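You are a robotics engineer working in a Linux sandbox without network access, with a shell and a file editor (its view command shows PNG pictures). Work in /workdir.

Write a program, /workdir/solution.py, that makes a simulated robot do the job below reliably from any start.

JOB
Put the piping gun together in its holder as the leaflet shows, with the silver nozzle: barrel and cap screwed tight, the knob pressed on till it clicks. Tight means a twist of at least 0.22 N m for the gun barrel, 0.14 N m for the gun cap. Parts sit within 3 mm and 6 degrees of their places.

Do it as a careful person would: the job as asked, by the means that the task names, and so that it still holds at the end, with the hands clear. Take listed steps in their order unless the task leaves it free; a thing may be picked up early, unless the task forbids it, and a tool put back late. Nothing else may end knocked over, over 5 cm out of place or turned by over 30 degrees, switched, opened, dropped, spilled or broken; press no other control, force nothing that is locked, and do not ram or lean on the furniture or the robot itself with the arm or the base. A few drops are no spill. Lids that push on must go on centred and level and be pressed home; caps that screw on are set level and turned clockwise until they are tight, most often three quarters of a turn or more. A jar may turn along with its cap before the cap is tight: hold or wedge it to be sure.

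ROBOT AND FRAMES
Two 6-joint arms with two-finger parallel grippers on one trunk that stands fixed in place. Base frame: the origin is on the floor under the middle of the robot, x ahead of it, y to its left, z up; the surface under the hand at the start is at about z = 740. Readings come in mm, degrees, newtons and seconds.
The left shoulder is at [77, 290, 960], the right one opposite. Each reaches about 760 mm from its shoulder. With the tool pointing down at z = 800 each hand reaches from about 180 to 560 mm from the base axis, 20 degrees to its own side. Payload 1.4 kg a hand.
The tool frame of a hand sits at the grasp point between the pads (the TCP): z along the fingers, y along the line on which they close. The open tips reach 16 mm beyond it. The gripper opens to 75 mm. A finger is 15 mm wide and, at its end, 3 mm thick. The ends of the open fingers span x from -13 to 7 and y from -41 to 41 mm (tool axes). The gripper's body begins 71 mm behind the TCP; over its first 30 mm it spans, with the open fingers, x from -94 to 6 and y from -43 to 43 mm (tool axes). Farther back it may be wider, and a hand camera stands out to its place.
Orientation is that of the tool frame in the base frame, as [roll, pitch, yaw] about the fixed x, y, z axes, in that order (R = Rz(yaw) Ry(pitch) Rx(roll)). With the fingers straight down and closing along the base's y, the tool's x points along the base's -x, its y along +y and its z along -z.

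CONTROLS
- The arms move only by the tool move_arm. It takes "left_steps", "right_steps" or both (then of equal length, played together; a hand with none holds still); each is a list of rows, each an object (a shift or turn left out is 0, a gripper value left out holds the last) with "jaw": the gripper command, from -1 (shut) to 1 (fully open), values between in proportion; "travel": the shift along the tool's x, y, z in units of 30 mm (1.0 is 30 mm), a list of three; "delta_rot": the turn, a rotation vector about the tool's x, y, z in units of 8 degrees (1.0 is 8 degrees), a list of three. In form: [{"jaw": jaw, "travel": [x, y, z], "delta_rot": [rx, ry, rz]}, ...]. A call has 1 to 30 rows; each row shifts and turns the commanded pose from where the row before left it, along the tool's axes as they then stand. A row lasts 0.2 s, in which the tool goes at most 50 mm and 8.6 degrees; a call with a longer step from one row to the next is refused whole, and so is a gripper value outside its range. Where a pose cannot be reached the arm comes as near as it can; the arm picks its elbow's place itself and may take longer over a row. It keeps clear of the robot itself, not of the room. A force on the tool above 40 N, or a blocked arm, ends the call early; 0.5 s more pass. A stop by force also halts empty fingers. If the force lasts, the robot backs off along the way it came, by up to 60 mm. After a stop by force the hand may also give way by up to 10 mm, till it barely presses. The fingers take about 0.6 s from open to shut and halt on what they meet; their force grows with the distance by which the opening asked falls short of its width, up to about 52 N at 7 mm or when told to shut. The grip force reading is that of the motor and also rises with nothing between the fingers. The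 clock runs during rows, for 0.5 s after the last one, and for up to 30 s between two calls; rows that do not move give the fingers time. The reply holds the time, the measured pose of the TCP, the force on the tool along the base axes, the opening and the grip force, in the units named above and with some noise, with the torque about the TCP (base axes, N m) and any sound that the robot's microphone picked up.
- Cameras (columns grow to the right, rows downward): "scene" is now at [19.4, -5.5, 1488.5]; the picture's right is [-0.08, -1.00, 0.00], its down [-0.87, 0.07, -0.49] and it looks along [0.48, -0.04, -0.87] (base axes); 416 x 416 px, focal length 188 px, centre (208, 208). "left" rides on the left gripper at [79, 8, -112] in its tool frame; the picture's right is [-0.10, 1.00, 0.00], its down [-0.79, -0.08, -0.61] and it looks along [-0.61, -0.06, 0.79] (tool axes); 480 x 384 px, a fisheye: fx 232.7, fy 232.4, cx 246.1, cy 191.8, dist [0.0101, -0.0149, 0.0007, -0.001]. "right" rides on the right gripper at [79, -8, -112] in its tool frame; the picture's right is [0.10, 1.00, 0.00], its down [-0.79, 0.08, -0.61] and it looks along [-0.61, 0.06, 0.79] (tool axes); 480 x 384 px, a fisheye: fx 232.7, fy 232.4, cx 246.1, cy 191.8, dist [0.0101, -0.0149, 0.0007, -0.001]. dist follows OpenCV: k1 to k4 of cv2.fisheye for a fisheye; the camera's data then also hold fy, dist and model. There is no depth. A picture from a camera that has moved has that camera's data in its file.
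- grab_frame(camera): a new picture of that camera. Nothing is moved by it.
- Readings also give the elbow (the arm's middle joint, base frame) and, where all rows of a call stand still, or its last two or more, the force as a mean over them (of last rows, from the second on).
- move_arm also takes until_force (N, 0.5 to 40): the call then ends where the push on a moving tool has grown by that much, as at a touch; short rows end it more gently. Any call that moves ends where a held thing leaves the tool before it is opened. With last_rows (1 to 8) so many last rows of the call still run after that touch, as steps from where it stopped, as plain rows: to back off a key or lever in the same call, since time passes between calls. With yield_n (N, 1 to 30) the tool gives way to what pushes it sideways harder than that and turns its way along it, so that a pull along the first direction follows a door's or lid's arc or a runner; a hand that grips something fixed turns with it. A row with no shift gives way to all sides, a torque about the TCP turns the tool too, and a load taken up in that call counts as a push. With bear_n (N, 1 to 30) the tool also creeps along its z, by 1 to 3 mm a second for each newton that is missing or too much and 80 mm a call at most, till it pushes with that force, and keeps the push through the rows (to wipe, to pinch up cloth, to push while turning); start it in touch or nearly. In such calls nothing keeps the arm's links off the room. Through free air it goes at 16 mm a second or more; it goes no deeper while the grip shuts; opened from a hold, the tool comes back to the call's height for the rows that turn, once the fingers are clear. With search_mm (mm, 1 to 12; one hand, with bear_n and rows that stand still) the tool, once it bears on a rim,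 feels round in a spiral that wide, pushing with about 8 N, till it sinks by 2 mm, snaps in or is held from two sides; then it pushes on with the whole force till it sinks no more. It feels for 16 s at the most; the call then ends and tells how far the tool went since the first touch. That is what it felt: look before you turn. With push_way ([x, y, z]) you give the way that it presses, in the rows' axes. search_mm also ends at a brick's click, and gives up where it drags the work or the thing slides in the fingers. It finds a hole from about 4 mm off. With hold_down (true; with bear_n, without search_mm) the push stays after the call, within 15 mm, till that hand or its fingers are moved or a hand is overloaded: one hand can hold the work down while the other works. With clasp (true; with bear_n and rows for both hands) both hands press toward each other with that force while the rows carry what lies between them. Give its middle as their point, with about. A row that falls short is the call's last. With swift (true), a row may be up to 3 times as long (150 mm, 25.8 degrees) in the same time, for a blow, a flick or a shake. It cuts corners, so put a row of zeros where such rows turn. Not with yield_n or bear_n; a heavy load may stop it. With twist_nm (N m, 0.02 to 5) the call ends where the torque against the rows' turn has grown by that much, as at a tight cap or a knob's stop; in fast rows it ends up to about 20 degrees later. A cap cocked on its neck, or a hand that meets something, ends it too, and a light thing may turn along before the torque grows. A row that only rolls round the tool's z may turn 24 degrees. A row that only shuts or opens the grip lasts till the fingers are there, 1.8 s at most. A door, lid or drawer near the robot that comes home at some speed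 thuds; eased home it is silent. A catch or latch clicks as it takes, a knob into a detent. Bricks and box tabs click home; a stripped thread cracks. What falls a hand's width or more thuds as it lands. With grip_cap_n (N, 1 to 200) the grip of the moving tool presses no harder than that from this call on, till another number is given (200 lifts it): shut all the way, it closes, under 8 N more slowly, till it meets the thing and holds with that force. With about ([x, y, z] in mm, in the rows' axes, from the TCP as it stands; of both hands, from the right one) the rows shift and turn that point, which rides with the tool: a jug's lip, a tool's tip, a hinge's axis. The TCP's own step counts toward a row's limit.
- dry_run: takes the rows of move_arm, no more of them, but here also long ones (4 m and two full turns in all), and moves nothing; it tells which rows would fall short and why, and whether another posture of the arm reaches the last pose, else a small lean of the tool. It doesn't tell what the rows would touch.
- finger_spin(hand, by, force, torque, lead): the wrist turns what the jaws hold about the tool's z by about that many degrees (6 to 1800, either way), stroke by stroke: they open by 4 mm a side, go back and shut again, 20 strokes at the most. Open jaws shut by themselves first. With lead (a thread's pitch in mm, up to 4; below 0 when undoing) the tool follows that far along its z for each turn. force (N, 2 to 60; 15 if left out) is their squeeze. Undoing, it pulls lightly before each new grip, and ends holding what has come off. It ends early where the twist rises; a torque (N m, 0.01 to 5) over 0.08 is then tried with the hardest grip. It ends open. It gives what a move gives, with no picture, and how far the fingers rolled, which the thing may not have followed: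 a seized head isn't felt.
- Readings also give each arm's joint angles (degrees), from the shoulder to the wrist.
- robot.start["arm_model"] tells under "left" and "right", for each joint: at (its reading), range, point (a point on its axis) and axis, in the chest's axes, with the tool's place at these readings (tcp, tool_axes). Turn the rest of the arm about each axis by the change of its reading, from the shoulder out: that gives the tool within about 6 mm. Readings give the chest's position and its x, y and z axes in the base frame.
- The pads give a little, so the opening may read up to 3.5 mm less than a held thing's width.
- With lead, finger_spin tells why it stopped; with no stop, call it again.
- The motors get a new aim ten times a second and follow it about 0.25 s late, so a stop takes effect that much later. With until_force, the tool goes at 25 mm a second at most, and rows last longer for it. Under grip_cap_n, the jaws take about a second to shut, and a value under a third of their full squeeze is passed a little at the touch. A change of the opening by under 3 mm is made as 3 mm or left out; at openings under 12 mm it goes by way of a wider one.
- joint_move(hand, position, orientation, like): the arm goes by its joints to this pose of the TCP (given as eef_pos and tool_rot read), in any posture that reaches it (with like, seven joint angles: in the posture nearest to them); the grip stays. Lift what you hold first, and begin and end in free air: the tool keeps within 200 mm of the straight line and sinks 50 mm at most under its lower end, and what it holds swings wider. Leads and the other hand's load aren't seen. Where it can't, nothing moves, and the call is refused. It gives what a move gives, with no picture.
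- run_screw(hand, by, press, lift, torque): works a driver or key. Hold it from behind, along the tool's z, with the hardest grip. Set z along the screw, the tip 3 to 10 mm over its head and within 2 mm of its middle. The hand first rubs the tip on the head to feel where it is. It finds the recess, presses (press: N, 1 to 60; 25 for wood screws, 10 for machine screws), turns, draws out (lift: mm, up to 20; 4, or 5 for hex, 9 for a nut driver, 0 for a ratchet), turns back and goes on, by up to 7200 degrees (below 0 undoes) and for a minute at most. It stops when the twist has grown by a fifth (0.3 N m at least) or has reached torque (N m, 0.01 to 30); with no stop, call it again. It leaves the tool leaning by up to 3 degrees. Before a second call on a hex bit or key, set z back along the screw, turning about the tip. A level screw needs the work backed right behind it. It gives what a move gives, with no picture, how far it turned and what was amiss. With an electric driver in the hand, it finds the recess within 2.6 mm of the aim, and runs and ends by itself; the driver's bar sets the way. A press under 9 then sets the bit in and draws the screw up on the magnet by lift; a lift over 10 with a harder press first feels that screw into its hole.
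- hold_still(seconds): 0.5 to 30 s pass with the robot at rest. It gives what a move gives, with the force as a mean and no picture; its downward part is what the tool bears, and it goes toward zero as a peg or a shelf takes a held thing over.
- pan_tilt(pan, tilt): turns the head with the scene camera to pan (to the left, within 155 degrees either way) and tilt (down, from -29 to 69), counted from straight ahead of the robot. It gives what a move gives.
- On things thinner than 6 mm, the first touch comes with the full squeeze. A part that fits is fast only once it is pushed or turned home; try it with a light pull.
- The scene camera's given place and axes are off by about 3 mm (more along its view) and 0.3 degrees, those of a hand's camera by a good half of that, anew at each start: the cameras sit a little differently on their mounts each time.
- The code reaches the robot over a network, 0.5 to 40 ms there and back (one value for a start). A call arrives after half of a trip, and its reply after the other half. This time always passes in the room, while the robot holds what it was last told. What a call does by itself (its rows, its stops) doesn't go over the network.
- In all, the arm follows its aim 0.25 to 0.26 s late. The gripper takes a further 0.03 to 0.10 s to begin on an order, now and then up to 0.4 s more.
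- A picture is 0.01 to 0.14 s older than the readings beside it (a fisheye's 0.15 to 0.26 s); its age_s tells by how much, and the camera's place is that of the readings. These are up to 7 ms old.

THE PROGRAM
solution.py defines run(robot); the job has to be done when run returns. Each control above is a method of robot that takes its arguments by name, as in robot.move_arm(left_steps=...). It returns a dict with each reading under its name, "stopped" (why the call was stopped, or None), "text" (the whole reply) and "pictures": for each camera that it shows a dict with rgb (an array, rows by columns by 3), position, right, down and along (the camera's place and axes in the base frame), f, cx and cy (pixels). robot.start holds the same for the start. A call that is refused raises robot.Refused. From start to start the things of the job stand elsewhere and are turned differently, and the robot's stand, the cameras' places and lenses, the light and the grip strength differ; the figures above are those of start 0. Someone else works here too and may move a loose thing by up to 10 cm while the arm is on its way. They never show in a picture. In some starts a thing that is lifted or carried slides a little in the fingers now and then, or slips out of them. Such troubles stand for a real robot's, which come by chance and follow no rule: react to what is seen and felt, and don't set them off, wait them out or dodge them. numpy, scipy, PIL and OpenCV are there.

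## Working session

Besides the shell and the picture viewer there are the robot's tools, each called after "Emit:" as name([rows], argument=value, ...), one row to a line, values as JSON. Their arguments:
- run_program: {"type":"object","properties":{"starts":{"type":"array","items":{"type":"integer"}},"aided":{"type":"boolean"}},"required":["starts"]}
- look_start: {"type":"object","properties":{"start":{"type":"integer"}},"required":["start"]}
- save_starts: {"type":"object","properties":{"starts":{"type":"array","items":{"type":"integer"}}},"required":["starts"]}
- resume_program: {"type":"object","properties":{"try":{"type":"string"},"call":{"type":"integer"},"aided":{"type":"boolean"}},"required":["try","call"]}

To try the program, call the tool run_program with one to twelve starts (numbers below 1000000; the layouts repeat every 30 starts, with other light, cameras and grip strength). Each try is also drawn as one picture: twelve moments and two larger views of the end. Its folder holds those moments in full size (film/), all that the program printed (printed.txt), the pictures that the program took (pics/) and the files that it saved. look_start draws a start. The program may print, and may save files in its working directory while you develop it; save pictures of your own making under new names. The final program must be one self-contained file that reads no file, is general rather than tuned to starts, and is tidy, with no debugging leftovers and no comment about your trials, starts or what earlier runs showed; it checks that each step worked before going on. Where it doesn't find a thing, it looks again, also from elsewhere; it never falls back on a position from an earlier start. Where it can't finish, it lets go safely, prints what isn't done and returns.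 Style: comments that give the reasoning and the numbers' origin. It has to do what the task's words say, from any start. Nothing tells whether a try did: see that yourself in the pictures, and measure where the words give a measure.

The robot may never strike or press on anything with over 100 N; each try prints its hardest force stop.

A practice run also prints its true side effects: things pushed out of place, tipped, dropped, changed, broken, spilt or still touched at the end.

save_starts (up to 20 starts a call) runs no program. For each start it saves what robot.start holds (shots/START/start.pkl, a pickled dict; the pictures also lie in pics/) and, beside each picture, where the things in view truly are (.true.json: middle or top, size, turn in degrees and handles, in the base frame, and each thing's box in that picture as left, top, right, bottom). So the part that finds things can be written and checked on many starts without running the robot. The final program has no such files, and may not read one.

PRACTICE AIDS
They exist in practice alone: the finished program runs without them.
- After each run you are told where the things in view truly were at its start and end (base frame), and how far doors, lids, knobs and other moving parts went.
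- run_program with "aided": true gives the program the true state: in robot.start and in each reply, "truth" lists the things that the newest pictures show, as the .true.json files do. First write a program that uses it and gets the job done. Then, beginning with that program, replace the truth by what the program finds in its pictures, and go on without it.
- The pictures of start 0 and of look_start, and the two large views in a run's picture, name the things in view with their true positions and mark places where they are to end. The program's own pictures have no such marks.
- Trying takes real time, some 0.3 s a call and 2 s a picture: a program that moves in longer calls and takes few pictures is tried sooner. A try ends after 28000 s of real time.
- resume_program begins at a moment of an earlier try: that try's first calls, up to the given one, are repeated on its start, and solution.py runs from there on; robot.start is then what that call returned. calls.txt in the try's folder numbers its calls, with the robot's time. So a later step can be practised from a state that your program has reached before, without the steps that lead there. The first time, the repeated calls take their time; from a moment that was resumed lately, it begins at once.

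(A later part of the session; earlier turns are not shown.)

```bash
        self.places.update({name: options[0][1] for name, options in found.items()})
        covered = view.table_top()[1] & self.bench.open_cells
        for name, pose in self.places.items():
            covered &= ~Picture.lookup(view.outline(name, pose, 9), view.cell_pixels)
        self.bench.map_clutter(ndimage.binary_opening(covered, iterations=2))
        return found

    # ---- the hands' cameras

    def viewpoints(self, arm, target, spot, count, tilt=0, pitches=(-5, 45)):
        """Tool poses with the target near a spot (mean, scatter) of the tool's frame."""
        azimuth = heading(target - SHOULDER * [1, arm.side, 1])
        yaw, pitch, roll = self.rng.uniform((-80, pitches[0], -tilt), (80, pitches[1], tilt), (count, 3)).T
        return (shift(target) @ turn(2, azimuth + yaw) @ turn(0, roll) @ turn(1, -pitch) @ DOWN
                @ shift(-np.add(spot[0], self.rng.uniform(-1, 1, (count, 3)) * spot[1])))

    def look_at(self, target, distance, name, pitches=(-5, 45)):
        """Takes the nearer hand to where nothing but the named part blocks its view of a point."""
        options = []
        for arm in self.arms:
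            tools = self.viewpoints(arm, target, ((15, 0, distance), (5, 5, 15)), 70, pitches=pitches)
            cost = self.bench.costs(arm, tools, 0, 75, least=20)
            sight = np.linspace(carry(tools, arm.model.mount[:3, 3]), target, 12)[:-2]
            gap = np.min([d for n, d in self.bench.distances(sight).items()
                          if n not in (name, "table")], (0, 1))
            cost += 4 * ramp(gap, 35, 0) + norm(target - SHOULDER * [1, arm.side, 1]) / 100
            options.append((-cost.min(), arm, tools[cost.argmin()]))
        merit, arm, tool = best(options)
        if merit == -np.inf:
            raise Trouble(f"no hand can get a look at the {name}")
        self.travel(arm, tool, 75)
        return arm

    def check_on_holder(self, arm, picture, search=False):
        """Corrects the arm's calibration, and with it the picture's pose, by the holder in it."""
        holder, start = self.places["holder"], None
        others = {**self.places, arm.holds: arm.load} if arm.holds else self.places
        if search:
            a = np.arange(-13, 13.1)
            sweep = (turn(0, a)[:, None] @ turn(1, a)).reshape(-1, 4, 4)
            start = best(picture.best_of("holder", picture.pose @ turn(2, roll) @ sweep
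                                         @ inverse(picture.pose) @ holder, others)
                         for roll in (-6, -3, 0, 3, 6))[1]
        A = adjoint(inverse(holder) @ picture.pose)
        fit = picture.fit("holder", holder, 4 * A @ arm.model.camera_doubt(arm.q) @ A.T, others, start,
                          (6, 4, 3, 2, 2, 1.5) if search else (4, 3, 2, 1.5))
        if fit.score < .45:
            return False
        A = adjoint(inverse(fit.pose) @ picture.pose)
        arm.model.learn(arm.q, holder @ inverse(fit.pose) @ picture.pose, A.T @ fit.information @ A)
        picture.pose = arm.model.camera(arm.q)[0]
        return True

    def calibrate(self, arm):
        """Looks at the holder from six sides, each the one that the arm is least sure of."""
        target, good = carry(self.places["holder"], 35 * Z), 0
        for _ in range(14):
            spot = ((5, 0, 150), (10, 10, 20)) if good == 0 else ((15, 0, 135), (30, 55, 45))
            tools = self.viewpoints(arm, target, spot, 80, tilt=20 * (good > 0))
            cost = self.bench.costs(arm, tools, 0, 75, least=45 if good < 2 else 25)
            postures = arm.model.angles(tools)
            for k in np.flatnonzero(cost < np.inf) if good else ():
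                cost[k] = .3 * cost[k] - np.log(np.linalg.det(arm.model.camera_doubt(postures[k])))
            if cost.min() == np.inf:
                continue
            self.travel(arm, tools[cost.argmin()], 75)
            good += self.check_on_holder(arm, arm.look(), search=True)
            if good == 6:
                return
        raise Trouble(f"the {arm.name} hand's camera does not make out the holder")

    def fit_at_rest(self, picture, name, guess, reach, turns=(0,)):
        """Fits a resting part, which may be off the guess by reach and by these turns."""
        middle = shift(middle_of(name, guess))
        start = best(picture.best_of(name, grid(reach, 2) @ middle @ turn(2, a) @ inverse(middle) @ guess,
                                     self.places) for a in turns)[1]
        doubt = world_doubt(start, middle_of(name, start), 5, 5, .7, .3, .3, 8)
        return picture.fit(name, start, doubt, self.places, reaches=(4, 3, 2, 2, 1.5))

    def inspect(self, name):
        """Measures from close by where a loose part is and which way up; tells whether it is there."""
        target = middle_of(name, self.places[name])
        picture = self.look_at(target, 85 + .6 * length_of(name), name).look()
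        view = Colours(picture)
        self.leave_out_gun(view)
        guesses = ranked([way for ways in view.patches(name, 10) for way in ways
                          if norm(middle_of(name, way[1]) - target) < 80] + [(.5, self.places[name])])
        options = []
        for standing in (True, False):
            for overlap, pose in [way for way in guesses if is_lying(way[1]) != standing][:4]:
                turns = range(0, 60, 6) if name == "collar" and standing else (0,) if standing else (-5, 0, 5)
                fit = self.fit_at_rest(picture, name, pose, 8, turns)
                options.append((fit.score + .5 * overlap, fit))
        fit = best(options)[1]
        if fit.score < .45:
            return False
        if name == "barrel":
            is_reversed = picture.barrel_reversed(fit.pose, self.places)
            if is_reversed is None:
                return False
            if is_reversed:
                fit = self.fit_at_rest(picture, name, fit.pose @ END_FOR_END, 2)
        self.places[name] = fit.pose
        return True

    def search(self, name):
        """Likely poses of a part: by the head's camera, then by the hands' over each patch of the table."""
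        last = self.places.get(name)
        for score, pose in self.survey().get(name, [])[:2]:
            yield pose
        if last is not None and self.off_axis(last) > 40:
            yield shift(0, 0, min(0, TABLE + 20 - last[2, 3])) @ last
        for offset in ((90, 0), (60, -190), (60, 190), (-130, -190), (-130, 190), (-130, 0)):
            try:
                arm = self.look_at(self.home(0)[:3, 3] + (*offset, 0), 190, name, pitches=(-10, 20))
            except Trouble:
                continue
            view = Colours(arm.look())
            self.leave_out_gun(view)
            loose = [other for other in PARTS if other not in self.done]
            for score, pose in view.assign(loose, self.places["holder"]).get(name, [])[:1]:
                yield pose

    def find(self, name):
        for pose in self.search(name):
            self.places[name] = pose
            if self.inspect(name) or self.inspect(name):     # the second look is from another side
                return
        raise Trouble(f"the {name} is nowhere to be seen")

    def measure_load(self, arm, picture):
        """Updates the held part's pose in the hand, in which it may have slid or swung."""
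        name, tool = arm.holds, picture.pose @ inverse(arm.model.lens())
        A = adjoint(inverse(arm.held) @ shift(PINCH))
        fit = picture.fit(name, tool @ arm.held, A @ spread(1, 1.5, 1, 1.5, 2, 1.5) @ A.T, {})
        start = best(picture.best_of(name, tool @ shift(PINCH) @ grid(10, 2, X, Z) @ turn(1, angle)
                                     @ shift(-PINCH) @ arm.held, {}) for angle in range(-24, 25, 4))[1]
        slid = picture.fit(name, start, A @ spread(3, 1.5, 3, 2, 5, 2) @ A.T, {})
        fit = slid if slid.score > fit.score + .04 else fit
        if fit.score < .4:
            raise Trouble(f"the {name} is not in the fingers as it should be")
        arm.held = inverse(tool) @ fit.pose

    def measure_on_gun(self, arm, name):
        """Looks for a part on the gun's axis; notes its pose and tells whether it is there."""
        picture, part = arm.look(), PARTS[name]
        self.check_on_holder(arm, picture)
        heights = np.arange(part.seat - 3, (part.rest if part.twist else part.seat) + 10)
        start = picture.best_of(name, self.home(0) @ shift(np.outer(heights, Z)), self.places)[1]
        fit = picture.fit(name, start, world_doubt(start, middle_of(name, start), .7, .7, 1.5, 1.5, 1.5, 3),
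                          self.places, reaches=(3, 2, 2, 1.5))
        if fit.score > .45:
            self.places[name] = fit.pose
        return fit.score > .45

    def sits(self, name, highest):
        """Whether the part, as last measured, stands on the gun's axis no higher than that."""
        pose = self.places[name]
        return (self.off_axis(pose) < 2.5 and angle_between(pose[:3, 2], Z) < 4
                and pose[2, 3] - TABLE < highest)

    def confirm(self, name, highest, arm=None):
        """Whether pictures show it sitting so: from where the arm is, else from two other places."""
        for k in range(arm is None, 3):
            if k:
                top = PARTS[name].seat + length_of(name)
                arm = self.look_at(carry(self.home(top), -10 * Z), 80, name,
                                   pitches=(-15, 10) if name == "nozzle" else (0, 30))
            if self.measure_on_gun(arm, name) and self.sits(name, highest):
                return True
        return False


# ---------------------------------------------------------------- the job

class Job(Scout):

    # ---- choosing grips

    def grips(self, arm, name, pose, pitch):
        """Tool poses that pinch a resting part with that lean, and their costs."""
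        part = PARTS[name]
        if is_lying(pose) and name != "collar":
            pose = pose @ turn(2, heading(pose[2, :2]))      # so that one of the spins closes level
        tools = pose @ spins(name) @ grip(part.hold, pitch)
        tools = tools[(tools[:, 2, 2] < -.6) & (np.abs(tools[:, 2, 1]) < .55)]
        if not len(tools):
            return tools, np.zeros(0)
        # Where the tips would touch the table, they take the part a little higher.
        tips = [(x, y, 16) for x in (-2, 7) for y in np.array([-1, 1]) * (opening(name) / 2 + 3)]
        lift = np.maximum(0, TABLE + 2 - carry(tools, tips)[..., 2].min(1))
        tools = shift(np.outer(lift, Z)) @ tools
        cost = self.bench.costs(arm, tools, 45, opening(name), (name, "table"))
        return tools, np.where(lift < 5, cost + 3 * np.abs(tools[:, 2, 1]) + lift / 3, np.inf)

    def approaches(self, arm, name, held):
        """Tool poses that hold the part at rest on the gun, and what it costs to get there."""
        part = PARTS[name]
        tools = self.home(part.rest) @ spins(name) @ inverse(held)
        return tools, self.bench.costs(arm, tools, part.clear + 20 - part.rest, part.width + 14,
                                       ("holder", name, *self.done))

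    def direct_grip(self, name, pose):
        """The (arm, tool pose) that best takes a part from this pose to the gun, or None."""
        options = []
        for arm in self.arms:
            for pitch in PITCHES:
                tools, cost = self.grips(arm, name, pose, pitch)
                if np.any(cost < np.inf):
                    tool = tools[cost.argmin()]
                    onward = self.approaches(arm, name, inverse(tool) @ pose)[1].min()
                    options.append((-cost.min() - onward - abs(pitch - 20) / 35, arm, tool))
        options = [option for option in options if option[0] > -np.inf]
        return best(options)[1:] if options else None

    def parking(self, arm, name, held):
        """A pose on the table to which this grip takes the part, and from which another takes it home."""
        options = []
        for spot in self.bench.free_spots(name, (330, 150 * arm.side)):
            for way in resting_poses(name, 30):
                if way[2, 2] > -.7 and (is_lying(way) or name != "nozzle"):
                    poses = shift(*spot, 0) @ way @ spins(name)
                    poses = poses[(poses @ inverse(held))[:, 2, 2] < -.6]
                    if len(poses):
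                        cost = self.bench.costs(arm, poses @ inverse(held), 45, opening(name), (name, "table"))
                        cost += 6 * np.abs((poses @ inverse(held))[:, 2, 1]) + is_lying(way)
                        options.append((-cost.min(), poses[cost.argmin()]))
        for merit, pose in ranked(options)[:12]:
            if merit > -np.inf and self.direct_grip(name, pose):
                return pose
        return None

    def turning_grip(self, name):
        """A grip with which a part can at least be put down in a better way."""
        pose, options = self.places[name], []
        for arm in self.arms:
            for pitch in range(-165, 181, 15):
                tools, cost = self.grips(arm, name, pose, pitch)
                if np.any(cost < np.inf):
                    options.append((-cost.min() - abs(pitch) / 90, arm, tools[cost.argmin()]))
        for _, arm, tool in ranked(options)[:12]:
            if self.parking(arm, name, inverse(tool) @ pose) is not None:
                return arm, tool
        raise Trouble(f"the {name} lies where no grip takes it")

    # ---- picking and placing

    def pick(self, name):
        part = PARTS[name]
        arm, tool = self.direct_grip(name, self.places[name]) or self.turning_grip(name)
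        self.travel(arm, shift(0, 0, 45) @ tool, opening(name))
        # It may be moved while the hand is on its way, so it is measured again at the last moment.
        for height in (18, 0):
            before = self.places[name]
            fit = self.fit_at_rest(arm.look(), name, before, 6)
            if fit.score < .45:
                raise Trouble(f"the {name} is no longer there")
            self.places[name] = fit.pose
            tool = shift(carry(fit.pose, Z * part.hold) - carry(before, Z * part.hold)) @ tool
            if height:
                arm.slide(shift(0, 0, height) @ tool)
        arm.push(arm.miss(tool, PINCH) * (.8, .8, 1) + Z, rows=4)
        arm.settle(tool, within=1, height=1.2)
        arm.close(SQUEEZE)
        if abs(arm.width - part.width) > 5:
            raise Trouble(f"the fingers have not got the {name}")
        held = inverse(arm.tool) @ self.places.pop(name)
        arm.holds, arm.held = name, shift(-Y * carry(held, Z * part.hold)[1]) @ held
        arm.rise(45)
        self.measure_load(arm, arm.look())
        return arm

    def let_go(self, arm):
        name = arm.holds
        arm.open(PARTS[name].width + 14)
        self.places[name], arm.holds = arm.load, None
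        arm.rise(45)

    def put_down(self, arm):
        name = arm.holds
        pose = self.parking(arm, name, arm.held)
        if pose is None:
            raise Trouble(f"there is no place to put the {name} down")
        self.travel(arm, shift(0, 0, 45) @ pose @ inverse(arm.held))
        self.measure_load(arm, arm.look())
        arm.slide(shift(0, 0, 10) @ pose @ inverse(arm.held))
        arm.sink(pose @ inverse(arm.held), PINCH, 99, 2)
        self.let_go(arm)

    def tool_for(self, arm, z):
        """The tool's pose that has the held part on the gun's axis, with the least turn."""
        spin = heading((inverse(self.home(z)) @ arm.load)[:3, 0])
        if arm.holds == "collar":
            spin -= wrap(spin, 60)
        return self.home(z) @ turn(2, spin) @ inverse(arm.held)

    def take_aim(self, arm, z):
        """One picture gives both the holder and the held part, so the arm's own errors drop out."""
        arm.slide(self.tool_for(arm, z))
        picture = arm.look()
        self.check_on_holder(arm, picture)
        self.measure_load(arm, picture)

    def put_on(self, arm):
        name, part = arm.holds, PARTS[arm.holds]
        tools, cost = self.approaches(arm, name, arm.held)
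        if cost.min() == np.inf:
            self.put_down(arm)
            raise Trouble(f"the {name} has to be taken anew")
        self.travel(arm, shift(0, 0, part.clear + 20 - part.rest) @ tools[cost.argmin()])
        self.take_aim(arm, part.clear + 14)
        # If it lands on a rim, it is tried again a little aside: the chamfers catch about 1.5 mm.
        for aside in ((0, 0), (0, 0), (1.4, 0), (-1.4, 0), (0, 1.4), (0, -1.4)):
            self.take_aim(arm, part.entry + 8)
            tool, foot = shift(*aside, 0) @ self.tool_for(arm, part.rest), arm.held[:3, 3]
            gap = arm.sink(tool, foot, part.entry - part.rest - 3, 3.5)
            for radius in (2.5, 5):
                if gap > 3.5:
                    arm.rub(radius)
                    arm.relax()
                    gap = arm.sink(tool, foot, part.entry - part.rest - 3, 3.5)
            if gap <= 3.5 or name == "nozzle" and gap < 9:
                self.let_go(arm)
                return
            arm.relax()
            arm.rise(max(0, part.entry + 8 - part.rest - gap))
        arm.rise(part.clear + 12 - part.entry)
        self.put_down(arm)
        raise Trouble(f"the {name} does not go in")

    # ---- fastening

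    def plan_stroke(self, name):
        """The arm, and its poses 7.5 degrees apart, for the longest easy turn of a part on the gun."""
        options, hold = [], {"barrel": 76, "cap": 11.5, "knob": 15}[name]
        for arm in self.arms:
            azimuth = heading(self.places["holder"][:3, 3] - SHOULDER * [1, arm.side, 1])
            for pitch in (15, 25, 35, 45):
                tools = (shift(self.home(PARTS[name].seat)[:3, 3])
                         @ turn(2, azimuth - np.arange(-90, 91, 7.5)) @ grip(hold, pitch))
                cost = self.bench.costs(arm, tools, 8, opening(name), (name, *self.done))
                above = self.bench.costs(arm, tools, 40, opening(name), (name, *self.done))
                labels, count = ndimage.label(cost < 4)
                for run in (labels == k + 1 for k in range(count)):
                    if above[run].min() < np.inf:
                        merit = run.sum() - pitch / 6 - above[run].min() + (np.abs(arm.q - PARKED).max() > 3)
                        options.append((merit, arm, tools[run], above[run].argmin()))
        if not options:
            raise Trouble(f"no hand reaches the {name} on the gun")
        return best(options)[1:]

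    def twist(self, arm):
        """N m against a clockwise turn: the lesser of what the motors and what their lag tell.

        Turning freely they show 0.07 N m and 0.7 degrees; a degree more takes 0.155 N m or over.
        """
        lever = (arm.tool - self.places["holder"])[:3, 3] / 1000
        felt = (arm.reading("wrist_torque") + np.cross(lever, arm.reading("contact_force")))[2]
        lag = wrap(heading(arm.tool[:3, 1]) - heading(arm.model.tool(arm.aim)[:3, 1]))
        return min(felt - .07, .155 * (lag - .7))

    def swing_round(self, start, first, last):
        """Poses from one clockwise angle about the gun's axis to another, a row apart."""
        axis = shift(self.places["holder"][:3, 3])
        angles = np.linspace(first, last, int(abs(last - first) / 7.6) + 2)[1:]
        return axis @ turn(2, -angles) @ inverse(axis) @ start

    def stroke(self, arm, name, start, sweep, step, squeeze, limit):
        """Grips and turns a part until the sweep ends or the twist passes the limit, and lets go."""
        arm.settle(start, within=1.5, height=2.5, tries=3)
        arm.close(squeeze)
        if abs(arm.width - PARTS[name].width) > 5:
            raise Trouble(f"the fingers have not got the {name}")
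        angle = twist = 0
        while angle < sweep and twist < limit:
            # The hand follows the thread down and bears on it with 2 N, so that it takes.
            drop, ahead = arm.miss(start, PINCH)[2] + TRAIL, min(sweep, angle + step)
            arm.follow(shift(0, 0, -drop) @ self.swing_round(start, angle, ahead), arm.give(-2 * Z, PINCH))
            angle, twist = ahead, self.twist(arm)
        arm.open(PARTS[name].width + 16)
        return angle, twist

    def screw(self, arm, name, tools, middle):
        """Runs it down with a grip so light that the pads slip at the stop, then tightens it slowly."""
        part, sweep = PARTS[name], 7.5 * (len(tools) - 1)
        angle, left, snug = 7.5 * middle, 1.5 * 360 * (part.rest - part.seat) / THREAD_LEAD, False
        while left > 0:
            arm.follow(self.swing_round(tools[0], angle, 0))
            if snug:
                angle, twist = self.stroke(arm, name, tools[0], min(sweep, 50), 2, 45, part.twist)
            else:
                angle, twist = self.stroke(arm, name, tools[0], sweep, 45, 18, .12)
            if snug and twist >= part.twist:
                arm.follow(self.swing_round(tools[0], angle, 7.5 * middle))
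                return
            left, snug = left - angle, twist >= .12
        raise Trouble(f"the {name}'s thread does not take")

    def press(self, arm, tool):
        """Pushes the knob down the rod, 2 N harder each time, until it is heard to click."""
        arm.settle(tool, within=1, height=1.5)
        arm.close(200)
        start = arm.q
        for force in range(4, 31, 2):
            arm.play([start + arm.give(-force * Z, PINCH)] * 2)
            if any(sound in arm.reply.get("heard", "") for sound in ("snap", "click")):
                arm.open(PARTS["knob"].width + 16)
                return
        raise Trouble("the knob does not click")

    def fasten(self, name):
        arm, tools, middle = self.plan_stroke(name)
        self.travel(arm, shift(0, 0, 40) @ tools[middle], opening(name))
        self.check_on_holder(arm, arm.look())
        arm.slide(tools[middle])
        if name == "knob":
            self.press(arm, tools[middle])
        else:
            self.screw(arm, name, tools, middle)
        arm.rise(40)
        return arm

    # ---- the steps in their order

    def recover(self, name):
        """After a trouble: notes a lost load, opens empty fingers and takes the hands up."""
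        for arm in self.arms:
            if np.abs(arm.q - PARKED).max() > 3:
                if arm.holds:
                    arm.play([arm.q] * 3)
                    if abs(arm.width - PARTS[name].width) > 5:
                        self.places[name], arm.holds = arm.load, None
                if not arm.holds:
                    arm.open(opening(name))
                on_gun = arm.holds and self.off_axis(arm.load) < 15
                arm.rise(max(10, TABLE + PARTS[name].clear + 20 - arm.load[2, 3]) if on_gun else 45)

    def add(self, name):
        part = PARTS[name]
        loose = part.seat + 2.5 if name == "nozzle" else part.rest + 4
        arm = next((arm for arm in self.arms if arm.holds), None)
        if arm or name not in self.places or self.off_axis(self.places[name]) > 40 or not self.confirm(name, loose):
            if not arm:
                self.find(name)
                arm = self.pick(name)
            self.put_on(arm)
            if not self.confirm(name, loose, arm):
                raise Trouble(f"the {name} does not sit on the gun")
        if part.twist or name == "knob":
            if not self.confirm(name, part.seat + 2.5, self.fasten(name)):
                raise Trouble(f"the {name} is not home")
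        self.places[name] = self.home(part.seat)
        self.done.append(name)

    def assemble(self):
        self.first_survey()
        for arm in self.arms:
            self.calibrate(arm)
        for name in PARTS:
            for attempt in range(10):
                try:
                    if attempt:
                        self.recover(name)
                    self.add(name)
                    print(f"The {name} is in place.")
                    break
                except (Trouble, self.robot.Refused) as trouble:
                    print(f"Trouble: {trouble}.")
            else:
                raise Trouble(f"the {name} could not be fitted")

    def withdraw(self):
        for arm in self.arms:
            if arm.holds:
                self.put_down(arm)
        for arm in self.arms:
            self.park(arm)
E
cat > src/90_run.py <<'E'


def run(robot):
    job = Job(robot)
    for step in (job.assemble, job.withdraw):
        try:
            step()
        except (Trouble, robot.Refused) as trouble:
            print(f"Stopped: {trouble}.")
    left = [name for name in PARTS if name not in job.done]
    print(f"Not done: {', '.join(left)}." if left else "The piping gun is put together.")
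E
python - <<'E'
s=open('/workdir/src/80_job.py').read()
s=s.replace("THREAD_LEAD = 3 ","SQUEEZE = 35                                     # N, for carrying\nTHREAD_LEAD = 3 ")
open('/workdir/src/80_job.py','w').write(s)
s=open('/workdir/src/70_bench.py').read()
a=s.index('    def map_clutter');b=s.index('    def distances')
s=s[:a]+'''    def map_table(self, top, covered):
        # Only the leaflets and the mill's body are over 130 mm across both ways.
        tall = cv2.morphologyEx(covered.astype(np.uint8), cv2.MORPH_OPEN, np.ones((33, 33)))
        self.tall = ndimage.binary_dilation(tall, iterations=4) & covered
        self.open_cells = top & ~self.tall

    def map_clutter(self, low):
        # The nozzle block and the mill's small parts are some 40 mm high, the leaflets 270.
        self.clutter = [(ndimage.distance_transform_edt(~cells) * MAP_CELL, TABLE + height)
                        for cells, height in ((low, 42), (self.tall, 270)) if cells.any()]

    def free_spots(self, name, wanted):
        """Three bare places of the table, well apart and as near as may be to the wanted one."""
        spots = map_cells()[ndimage.binary_erosion(self.open_cells, iterations=18)]
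        gaps = self.distances(np.c_[spots, np.full(len(spots), TABLE + 10)])
        room = np.min([d for n, d in gaps.items() if n not in (name, "table")], 0) - length_of(name) / 2
        merit = np.minimum(room, 80) - norm(spots - wanted) / 5
        found = []
        for _ in range(3):
            found.append(spots[merit.argmax()])
            merit[norm(spots - found[-1]) < 70] = -np.inf
        return found

'''+s[b:]
s=s.replace("        self.open_cells = None       # cells of the map on which a part may lie\n","        self.open_cells = None       # cells of the map on which a part may lie\n        self.tall = None             # cells that something tall covers\n")
open('/workdir/src/70_bench.py','w').write(s)

s=open('/workdir/dev/hooks.py').read()
a=s.index("traced(Job,");b=s.index("\n",a)
s=s[:a]+"traced(Job,'first_survey survey calibrate inspect find pick put_on put_down let_go fasten stroke press confirm recover add turning_grip'.split());traced(Arm,['rub'])"+s[b:]
s=s.replace("""                    try:return f(s,*a,**k)
""","""                    if n=='add':snap()
                    try:
                        r=f(s,*a,**k)
                        if isinstance(r,(bool,np.bool_)):say('<',n,r)
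                        if n=='stroke':say('<',n,*r)
                        return r
""")
s=s.replace("if k=='grab_frame':CUR['truth']=r.get('truth');CUR['pic']=r['pictures'][kw['camera']]","if k=='grab_frame':CUR['truth']=r.get('truth');CUR['pic']=r['pictures'][kw['camera']];PICS[CUR['n']]=dict(CUR['pic'],truth=CUR['truth'],camera=kw['camera'])").replace("LOG=[];","LOG=[];PICS={};")
s=s.replace("pic=CUR['pic'],usable=np.packbits(s.usable)","usable=zlib.compress(s.usable.tobytes())").replace("import pickle,time,os","import pickle,time,os,zlib").replace("dict(log=LOG,","dict(log=LOG,pics=PICS,")
s=s.replace("""        im=draw(s,[(name,f.pose)],others,2,200);cv2.putText(im,'%d %s %.2f'%(CUR['n'],name,f.score),(4,16),0,.55,(0,255,255),1);cv2.imwrite('f%04d_%s.jpg'%(CUR['n'],name),im)\n""","")
s=s.replace("def snap(","""_sink=Arm.sink
def sink(s,tool,point,creep,force):
    g=_sink(s,tool,point,creep,force);m=-s.miss(tool,point);c=s.model.camera(s.q)[0][:3,3]-carry(s.tool,point);c=unit(c*[1,1,0])
    say('  sink',s.holds,s.name,'gap',g,'away %.2f side %.2f'%(-m@c,m@np.cross(Z,c)),'pitch %.0f'%angle_between(s.tool[:3,2],-Z),'Fz',s.reading('contact_force')[2]);return g
Arm.sink=sink
_ml=Job.measure_load
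def ml(s,arm,pic):
    h=arm.held;_ml(s,arm,pic);d=amounts(shift(-PINCH)@arm.held@inverse(h)@shift(PINCH));say('  load',arm.holds,'moved',d.round(1),'SLID' if norm(d[:3])>2.5 or norm(d[3:])>3 else '')
Job.measure_load=ml
def snap(""",1)
open('/workdir/dev/hooks.py','w').write(s)
E
cat > dev/fits.py <<'E'
# fits.py RUN lo hi [skip] : best fit of each name in each picture
import sys,glob,pickle,zlib;sys.path.insert(0,'/workdir/dev')
from lib import *
from plot import grid as G
d=glob.glob('/workdir/runs/'+sys.argv[1]+'*')[0];lo,hi=int(sys.argv[2]),int(sys.argv[3]);skip=sys.argv[4] if len(sys.argv)>4 else '@'
D=pickle.load(open(d+'/log.pkl','rb'));B={}
for f in D['log']:
    if f['kind']=='fit' and lo<=f['n']<=hi and f['name'] not in skip and f['score']>B.get((f['n'],f['name']),{'score':-1})['score']:B[f['n'],f['name']]=f
ims=[]
for f in list(B.values())[:20]:
    p=Picture(D['pics'][f['n']]);p.pose=f['cam'];p.usable=np.frombuffer(zlib.decompress(f['usable']),'u1').reshape(p.usable.shape)
    im=draw(p,[(f['name'],f['pose'])],f['others'],1.5,200);cv2.putText(im,'%d %s %.2f'%(f['n'],f['name'],f['score']),(4,16),0,.55,(0,255,255),1);ims.append(cv2.resize(im,(300,300)))
print(len(B));G(ims,min(5,len(ims)))
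E
./build.sh; cat dev/scenes.py dev/t_survey.py
```

```text
import pickle,json,glob,numpy as np
TRUE=dict(collar='gun collar',nozzle='round nozzle',barrel='gun barrel',plunger='gun plunger',cap='gun cap',sleeve='dose sleeve',knob='gun knob')
def truth(k):
    T={}
    for f in glob.glob(f'/workdir/shots/{k%30}/pics/*.true.json'):
        for t in json.load(open(f))['things']:T[t['name']]=t
    return T
def scenes():
    for f in sorted(glob.glob('/workdir/runs/*/scene.pkl')):
        k=int(f.split('start')[1].split('/')[0]);yield k,pickle.load(open(f,'rb'))[0],truth(k)
import sys,pickle,time;sys.path.insert(0,'dev')
from lib import *
from scenes import *
from mont import mont
np.set_printoptions(precision=2,suppress=True,linewidth=200)
ims=[]
for k,d,T in scenes():
    t0=time.time();p=Picture(d);C=Colours(p);top,cov=C.table_top()
    tall=ndimage.binary_dilation(cv2.morphologyEx(cov.astype('u1'),cv2.MORPH_OPEN,np.ones((33,33),'u1')),iterations=4)&cov
    C.keep_to(top&~tall)
    H=C.candidates('holder');f=p.fit('holder',H[0][1],spread(3,3,1,.3,.3,6),{},reaches=(1.5,1.5,1.5));e=f.pose[:3,3]-T['nozzle block']['centre']-[10,-190,-10]
    s='%d H %.2f/%.2f %s %.1f |'%(k,H[0][0],H[1][0] if len(H)>1 else 0,e.round(),wrap(heading(f.pose[:3,0]),180))
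    C.seen&=~C.outline('holder',f.pose,3);A=C.assign(TRUE,f.pose)
    for n in TRUE:
        c=A.get(n)
        s+=' %s %.2f/%.2f e%.0f z%.0f'%(n[:3],c[0][0],c[1][0] if len(c)>1 else 0,norm((middle_of(n,c[0][1])-T[TRUE[n]]['centre'])[:2]),c[0][1][2,2]) if c else ' %s NONE'%n
    print(s,round(time.time()-t0,1));ims.append(np.dstack([cov,top,tall])[::-1,::-1].astype('u1')*200)
mont(ims,'v/a.png',4)
```

```bash
cd /workdir && ls && wc -l src/*.py && cat src/10_geometry.py src/20_kinematics.py src/30_shapes.py
```

```text
build.sh
dev
exp
kin0.py
mont.py
pics
pr.sh
runs
shots
solution.py
src
start0
v
  109 src/10_geometry.py
   64 src/20_kinematics.py
  145 src/30_shapes.py
  170 src/40_camera.py
  259 src/50_arm.py
  185 src/60_survey.py
  137 src/70_bench.py
  618 src/80_job.py
   11 src/90_run.py
 1698 total
from dataclasses import dataclass
from functools import cache, cached_property

import cv2
import numpy as np
from scipy import ndimage
from scipy.sparse import csgraph
from scipy.spatial.transform import Rotation

X, Y, Z = np.eye(3)


# ---------------------------------------------------------------- rigid motions

def norm(v):
    return np.linalg.norm(v, axis=-1)


def unit(v):
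    v = np.asarray(v, float)
    return v / (norm(v)[..., None] + 1e-12)


def wrap(angle, period=360):
    return (angle + period / 2) % period - period / 2


def shift(*p):
    """Pure translation(s), given as a vector or as x, y, z."""
    p = np.asarray(p[0] if len(p) == 1 else p, float)
    T = np.tile(np.eye(4), p.shape[:-1] + (1, 1))
    T[..., :3, 3] = p
    return T


def turn(axis, angle):
    """Rotation(s) about the coordinate axis 0, 1 or 2."""
    a = np.radians(angle)
    T = np.tile(np.eye(4), np.shape(a) + (1, 1))
    i, j = (axis + 1) % 3, (axis + 2) % 3
    T[..., i, i] = T[..., j, j] = np.cos(a)
    T[..., j, i], T[..., i, j] = np.sin(a), -np.sin(a)
    return T


def frame(R, p=(0, 0, 0)):
    T = np.eye(4)
    T[:3, :3], T[:3, 3] = R, p
    return T


def inverse(T):
    out = np.array(T)
    out[..., :3, :3] = np.swapaxes(T[..., :3, :3], -1, -2)
    out[..., :3, 3] = -(T[..., :3, :3] * T[..., :3, 3:]).sum(-2)
    return out


def carry(T, points):
    """Points, given in the frame(s) T, in the outer frame."""
    points = np.asarray(points, float)
    if T.ndim > 2 and points.ndim > 1:
        return points @ np.swapaxes(T[..., :3, :3], -1, -2) + T[..., None, :3, 3]
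    return (points @ T[:3, :3].T if T.ndim == 2 else T[..., :3, :3] @ points) + T[..., :3, 3]


def motion(x):
    """The motion with the shift x[:3] and the rotation vector x[3:]."""
    return frame(cv2.Rodrigues(np.radians(np.asarray(x[3:], float)))[0], x[:3])


def amounts(T):
    """The inverse of motion()."""
    return np.r_[T[:3, 3], Rotation.from_matrix(T[:3, :3]).as_rotvec(degrees=True)]


def adjoint(T):
    """Takes a small motion from the frame T into the outer frame."""
    A = np.zeros((6, 6))
    A[:3, :3] = A[3:, 3:] = T[:3, :3]
    A[:3, 3:] = np.radians(np.cross(T[:3, 3], T[:3, :3].T).T)
    return A


def swing(a, b):
    """The least rotation that takes the direction a to the direction b."""
    c = np.cross(a, b)
    return motion(np.r_[0, 0, 0, unit(c) * np.degrees(np.arctan2(norm(c), np.dot(a, b)))])


def angle_between(a, b):
    return np.degrees(np.arccos(np.clip((unit(a) * unit(b)).sum(-1), -1, 1)))


def heading(v):
    return np.degrees(np.arctan2(v[..., 1], v[..., 0]))


def spread(*deviations):
    return np.diag(np.square(np.array(deviations, float)))


def ranked(options):
    """Options (merit, ...), the best first."""
    return sorted(options, key=lambda option: -option[0])


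def best(options):
    return ranked(options)[0]


# ---------------------------------------------------------------- kinematics
# Lengths and ranges are those of robot.start["arm_model"]; its third joint is locked and left out.

SIDE = {"left": 1, "right": -1}
SHOULDER = np.array([60., 300., 960.])
OUTSET, UPPER_ARM, FOREARM, WRIST, HAND = 20, 264, (245, 0, 60), 74, (-44, 0, -166.3)
LOWEST = np.array([-148, -88, 25, -88, 2, -118.])    # elbow: 25, short of the stretched arm at 14
HIGHEST = np.array([173, 118, 175, 88, 178, 118.])
DOWN = turn(1, 180)                                  # tool with its fingers down, closing along y


def links(side, q):
    """The frames behind the six joints, and the tool's frame."""
    q = np.moveaxis(np.asarray(q, float), -1, 0)
    steps = (shift(SHOULDER * [1, side, 1]) @ turn(2, -side * q[0]),
             shift(OUTSET, 0, 0) @ turn(1, q[1]),
             shift(0, 0, UPPER_ARM) @ turn(1, q[2] - 90),
             shift(FOREARM) @ turn(1, q[3] - 90),
             shift(0, 0, -WRIST) @ turn(0, side * (q[4] - 90)),
             turn(2, side * q[5]),
             shift(HAND) @ DOWN)
    frames = [steps[0]]
    for step in steps[1:]:
        frames.append(frames[-1] @ step)
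    return frames


def forward(side, q):
    return links(side, q)[-1]


def jacobian(side, q, point):
    """Shift of the point (mm) and turn of the tool (degrees) for one degree of each joint."""
    frames = links(side, q)[:6]
    axes = np.stack([F[..., :3, k] * s for F, k, s in
                     zip(frames, (2, 1, 1, 1, 0, 2), (-side, 1, 1, 1, side, side))], -1)
    levers = np.stack([point - F[..., :3, 3] for F in frames], -1)
    return np.concatenate([np.radians(np.cross(axes, levers, axis=-2)), axes], -2)


def joint_angles(side, T):
    """Joint angles for the tool pose(s) T, elbow up; NaN where the arm is too short."""
    T = T @ DOWN @ shift(-np.array(HAND))
    w = T[..., :3, 3] - SHOULDER * [1, side, 1]
    azimuth = heading(w)
    R = turn(2, -azimuth) @ T
    pitch = np.arctan2(R[..., 0, 2], R[..., 2, 2])
    x = np.hypot(w[..., 0], w[..., 1]) + WRIST * np.sin(pitch) - OUTSET
    z = w[..., 2] + WRIST * np.cos(pitch)
    a, b, c = UPPER_ARM, norm(FOREARM), np.hypot(x, z)
    with np.errstate(invalid="ignore"):
        lean = 90 - np.degrees(np.arctan2(z, x) + np.arccos((a * a + c * c - b * b) / (2 * a * c)))
        elbow = 180 - np.degrees(np.arccos((a * a + b * b - c * c) / (2 * a * b))
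                                 - np.arctan2(FOREARM[2], FOREARM[0]))
    return np.stack([-side * azimuth, lean, elbow, wrap(np.degrees(pitch) + 180 - lean - elbow),
                     90 - side * np.degrees(np.arcsin(np.clip(R[..., 1, 2], -1, 1))),
                     side * np.degrees(np.arctan2(R[..., 1, 0], R[..., 1, 1]))], -1)


def joint_room(q):
    """Degrees left to the nearest joint limit."""
    return np.nan_to_num(np.minimum(q - LOWEST, HIGHEST - q).min(-1), nan=-99)


# ---------------------------------------------------------------- shapes of the things

class Shape:
    """What a camera sees of a thing (its edges), what it hides, and the room that it takes.

    lines: (from, to[, facing]); rings: (radius, z[, 1 or -1 if only its near or far half shows]);
    stripes: dark rings painted on the side; flanks: (r0, z0, r1, z1), outlines of a cone;
    inside: tells which points lie in the material; blocks: (centre, half size, is round).
    """

    def __init__(self, inside, blocks, lines=(), rings=(), stripes=(), flanks=(), pitch=1.5):
        self.inside, self.blocks, self.flanks, self.pitch = inside, blocks, flanks, pitch
        rows = []
        for a, b, *facing in lines:
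            a, b = np.array(a, float), np.array(b, float)
            for t in self.stations(norm(b - a)):
                rows.append([*(a + t * (b - a)), *unit(b - a), *(facing or [(0, 0, 0)])[0], 0])
        for dark, group in enumerate((rings, stripes)):
            for r, z, *half in group:
                for a in np.linspace(0, 2 * np.pi, int(2 * np.pi * r / pitch), endpoint=False):
                    out = np.array([np.cos(a), np.sin(a), 0])
                    rows.append([*(r * out + z * Z), *np.cross(Z, out), *out * sum(half), dark])
        self.rows = np.array(rows)

    def stations(self, length):
        return np.linspace(0, 1, max(2, int(length / self.pitch)) + 2)[1:-1]

    def edges(self, eye):
        """Points, directions and stripe marks of the edges that face the eye."""
        rows = [self.rows[((eye - self.rows[:, :3]) * self.rows[:, 6:9]).sum(1) >= 0]]
        for r0, z0, r1, z1 in self.flanks:
            c = (r0 + (r1 - r0) * (eye[2] - z0) / (z1 - z0)) / (np.hypot(*eye[:2]) + 1e-9)
            for sign in (-1, 1) if abs(c) < 1 else ():
                a = np.arctan2(eye[1], eye[0]) + sign * np.arccos(c)
                out = np.array([np.cos(a), np.sin(a), 0])
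                low, high = r0 * out + z0 * Z, r1 * out + z1 * Z
                rows.append([[*(low + t * (high - low)), *unit(high - low), 0, 0, 0, 0]
                             for t in self.stations(z1 - z0)])
        rows = np.vstack(rows)
        return rows[:, :3], rows[:, 3:6], rows[:, 9] > 0


def turned(profile, blocks, trim=None, **edges):
    """A round part from its (r, z) section; blocks are (radius, z from, z to)."""
    # The section is drawn at 4 cells a mm and shrunk by 0.5 mm, so an edge does not hide itself.
    grid = np.zeros((600, 140), np.uint8)
    cv2.fillPoly(grid, [np.round((np.array(profile) + [0, 2]) * 64).astype(np.int32)], 1, shift=4)
    grid = cv2.erode(grid, np.ones((5, 5), np.uint8), borderType=cv2.BORDER_REPLICATE) > 0

    def inside(P):
        i = np.clip((P[..., 2] * 4 + 8.5).astype(int), 0, 599)
        j = np.minimum((np.hypot(P[..., 0], P[..., 1]) * 4 + .5).astype(int), 139)
        return grid[i, j] & trim(P) if trim else grid[i, j]

    return Shape(inside, [((0, 0, (a + b) / 2), (r, r, (b - a) / 2), True) for r, a, b in blocks],
                 **edges)


def rectangle(x, y):
    return np.array([(x, y), (-x, y), (-x, -y), (x, -y)])


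def hexagon(across):
    a = np.radians(np.arange(0, 360, 60))
    return across / np.sqrt(3) * np.c_[np.cos(a), np.sin(a)]


def across_flats(P):
    x, y = np.abs(P[..., 0]), np.abs(P[..., 1])
    return np.maximum(2 * y, np.sqrt(3) * x + y)


def loop(corners, z):
    return [((*a, z), (*b, z)) for a, b in zip(corners, np.roll(corners, 1, 0))]


def posts(corners, z0, z1):
    return [((*a, z0), (*a, z1)) for a in corners]


def holder_shape():
    """A foot plate with two ears, two walls, and a top plate with a six-sided pocket and a hole."""
    def inside(P):
        x, y, z = np.abs(P[..., 0]), np.abs(P[..., 1]), P[..., 2]
        top = ((np.maximum(x, y) < 35.5) & (z > 43.4) & (z < 57.2) & (np.hypot(x, y) > 16.2)
               & ((z < 48.3) | (across_flats(P) > 51 + 2 * np.maximum(0, z - 55.1))))
        walls = (x < 33.2) & (y > 27.8) & (y < 34.2) & (z < 44)
        return top | walls | (z < 3.2) & ((x < 39.2) & (y < 44.2) | (x < 11.7) & (y < 66.5))

    lines = (loop(rectangle(36, 36), 57.7) + posts(rectangle(36, 36), 42.9, 57.7)
             + loop(hexagon(53.9), 57.7) + loop(hexagon(50), 55.6)
             + posts(rectangle(33.7, 34.7), 3.7, 42.9) + posts(rectangle(33.7, 27.3), 3.7, 42.9))
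    for s in (-1, 1):
        lines.append(((36 * s, -36, 42.9), (36 * s, 36, 42.9)))
        # Of a thin plate's two edges only the one that borders on the table is sharp.
        for a, b, out, thick in (((39.8 * s, -44.8), (39.8 * s, 44.8), s * X, 3.7),
                                 ((12.2, 44.8 * s), (39.8, 44.8 * s), s * Y, 3.7),
                                 ((-12.2, 44.8 * s), (-39.8, 44.8 * s), s * Y, 3.7),
                                 ((-12.2, 67 * s), (12.2, 67 * s), s * Y, 3),
                                 ((12.2, 44.8 * s), (12.2, 67 * s), X, 3),
                                 ((-12.2, 44.8 * s), (-12.2, 67 * s), -X, 3)):
            lines += [((*a, 0), (*b, 0), out), ((*a, thick), (*b, thick), -out)]
    return Shape(inside, [((0, 0, 29), (36, 36, 28.7), False), ((0, 0, 3), (40, 67, 4), False)],
                 lines, rings=[(15.7, 48.7), (15.7, 42.9)], pitch=2)


# Sizes in mm, from edge fits to the hand cameras' pictures. A part's z runs up its axis from its
# lower end, as it sits in the finished gun.
SHAPES = {
    "holder": holder_shape(),
    "collar": turned(
        [(15, 0), (30, 0), (30, 22), (20.6, 22), (20.6, 4), (15, 4)], [(27, 0, 22)],
        trim=lambda P: across_flats(P) < 48,
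        lines=loop(hexagon(49), 0) + loop(hexagon(49), 22) + posts(hexagon(49), 0, 22),
        rings=[(20.9, 22, 1), (20.5, 21.4, -1), (15, 4, 1), (15, 0, -1)]),
    "nozzle": turned(
        [(4.6, 0), (6.1, 0), (14.2, 31.1), (19.5, 31.1), (19.5, 32.8), (12.3, 32.8)],
        [(8, 0, 10), (11, 10, 20), (14, 20, 31), (19.5, 31, 33)],
        rings=[(19.5, 32.8), (19.5, 31.1, 1), (12.3, 32.8)], flanks=[(6.1, 0, 14.2, 31.1)]),
    "barrel": turned(
        [(0, 0), (20.1, 0), (20.1, 89.5), (0, 89.5)], [(20, 0, 90)],
        rings=[(19.3, 0, -1), (19.3, 89.5, -1), (20.1, 1.8, 1), (20.1, 19.8), (20.1, 77.5),
               (20.1, 87.3, 1), (13, 0), (18.9, 89.5)],
        stripes=[(20.1, z) for z in (30, 40, 50, 60, 70)], flanks=[(20.1, 1.8, 20.1, 87.3)]),
    "plunger": turned(
        [(0, 0), (17, 0), (17, 10.7), (6, 10.7), (6, 133.5), (0, 133.5)],
        [(17, 0, 11), (6, 11, 135)],
        rings=[(17, 0), (17, 10.7), (17, 4.7), (17, 8.2), (4.7, 133.5, -1)],
        flanks=[(17, 0, 17, 10.7), (6, 10.7, 6, 133)]),
    "cap": turned(
        [(21, 0), (25.9, 0), (25.9, 16), (23.9, 17.3), (6.5, 17.3), (6.5, 15), (21, 15)],
        [(26, 0, 18)],
        rings=[(25.9, 0), (23.9, 17.3, -1), (6.5, 17.3)], flanks=[(25.9, 0, 25.9, 16)]),
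    "sleeve": turned(
        [(6.5, 0), (11.3, 0), (11.3, 21.6), (7, 21.6), (6.5, 20.8)], [(11.5, 0, 22)],
        rings=[(11.3, 0), (11.3, 21.6), (7, 21.6, 1), (6.5, 20.8, -1)],
        flanks=[(11.3, 0, 11.3, 21.6)], pitch=1),
    "knob": turned(
        [(0, 0), (12.3, 0), (12.3, 9.2), (16.9, 9.2), (16.9, 19.1), (14, 22.2), (0, 22.2)],
        [(12.5, 0, 9), (17, 9, 23)],
        rings=[(12.3, 0), (16.9, 9.2), (16.9, 19.1), (14, 22.2)],
        flanks=[(16.9, 9.2, 16.9, 19.1), (12.3, 0, 12.3, 9.2)], pitch=1),
}
```

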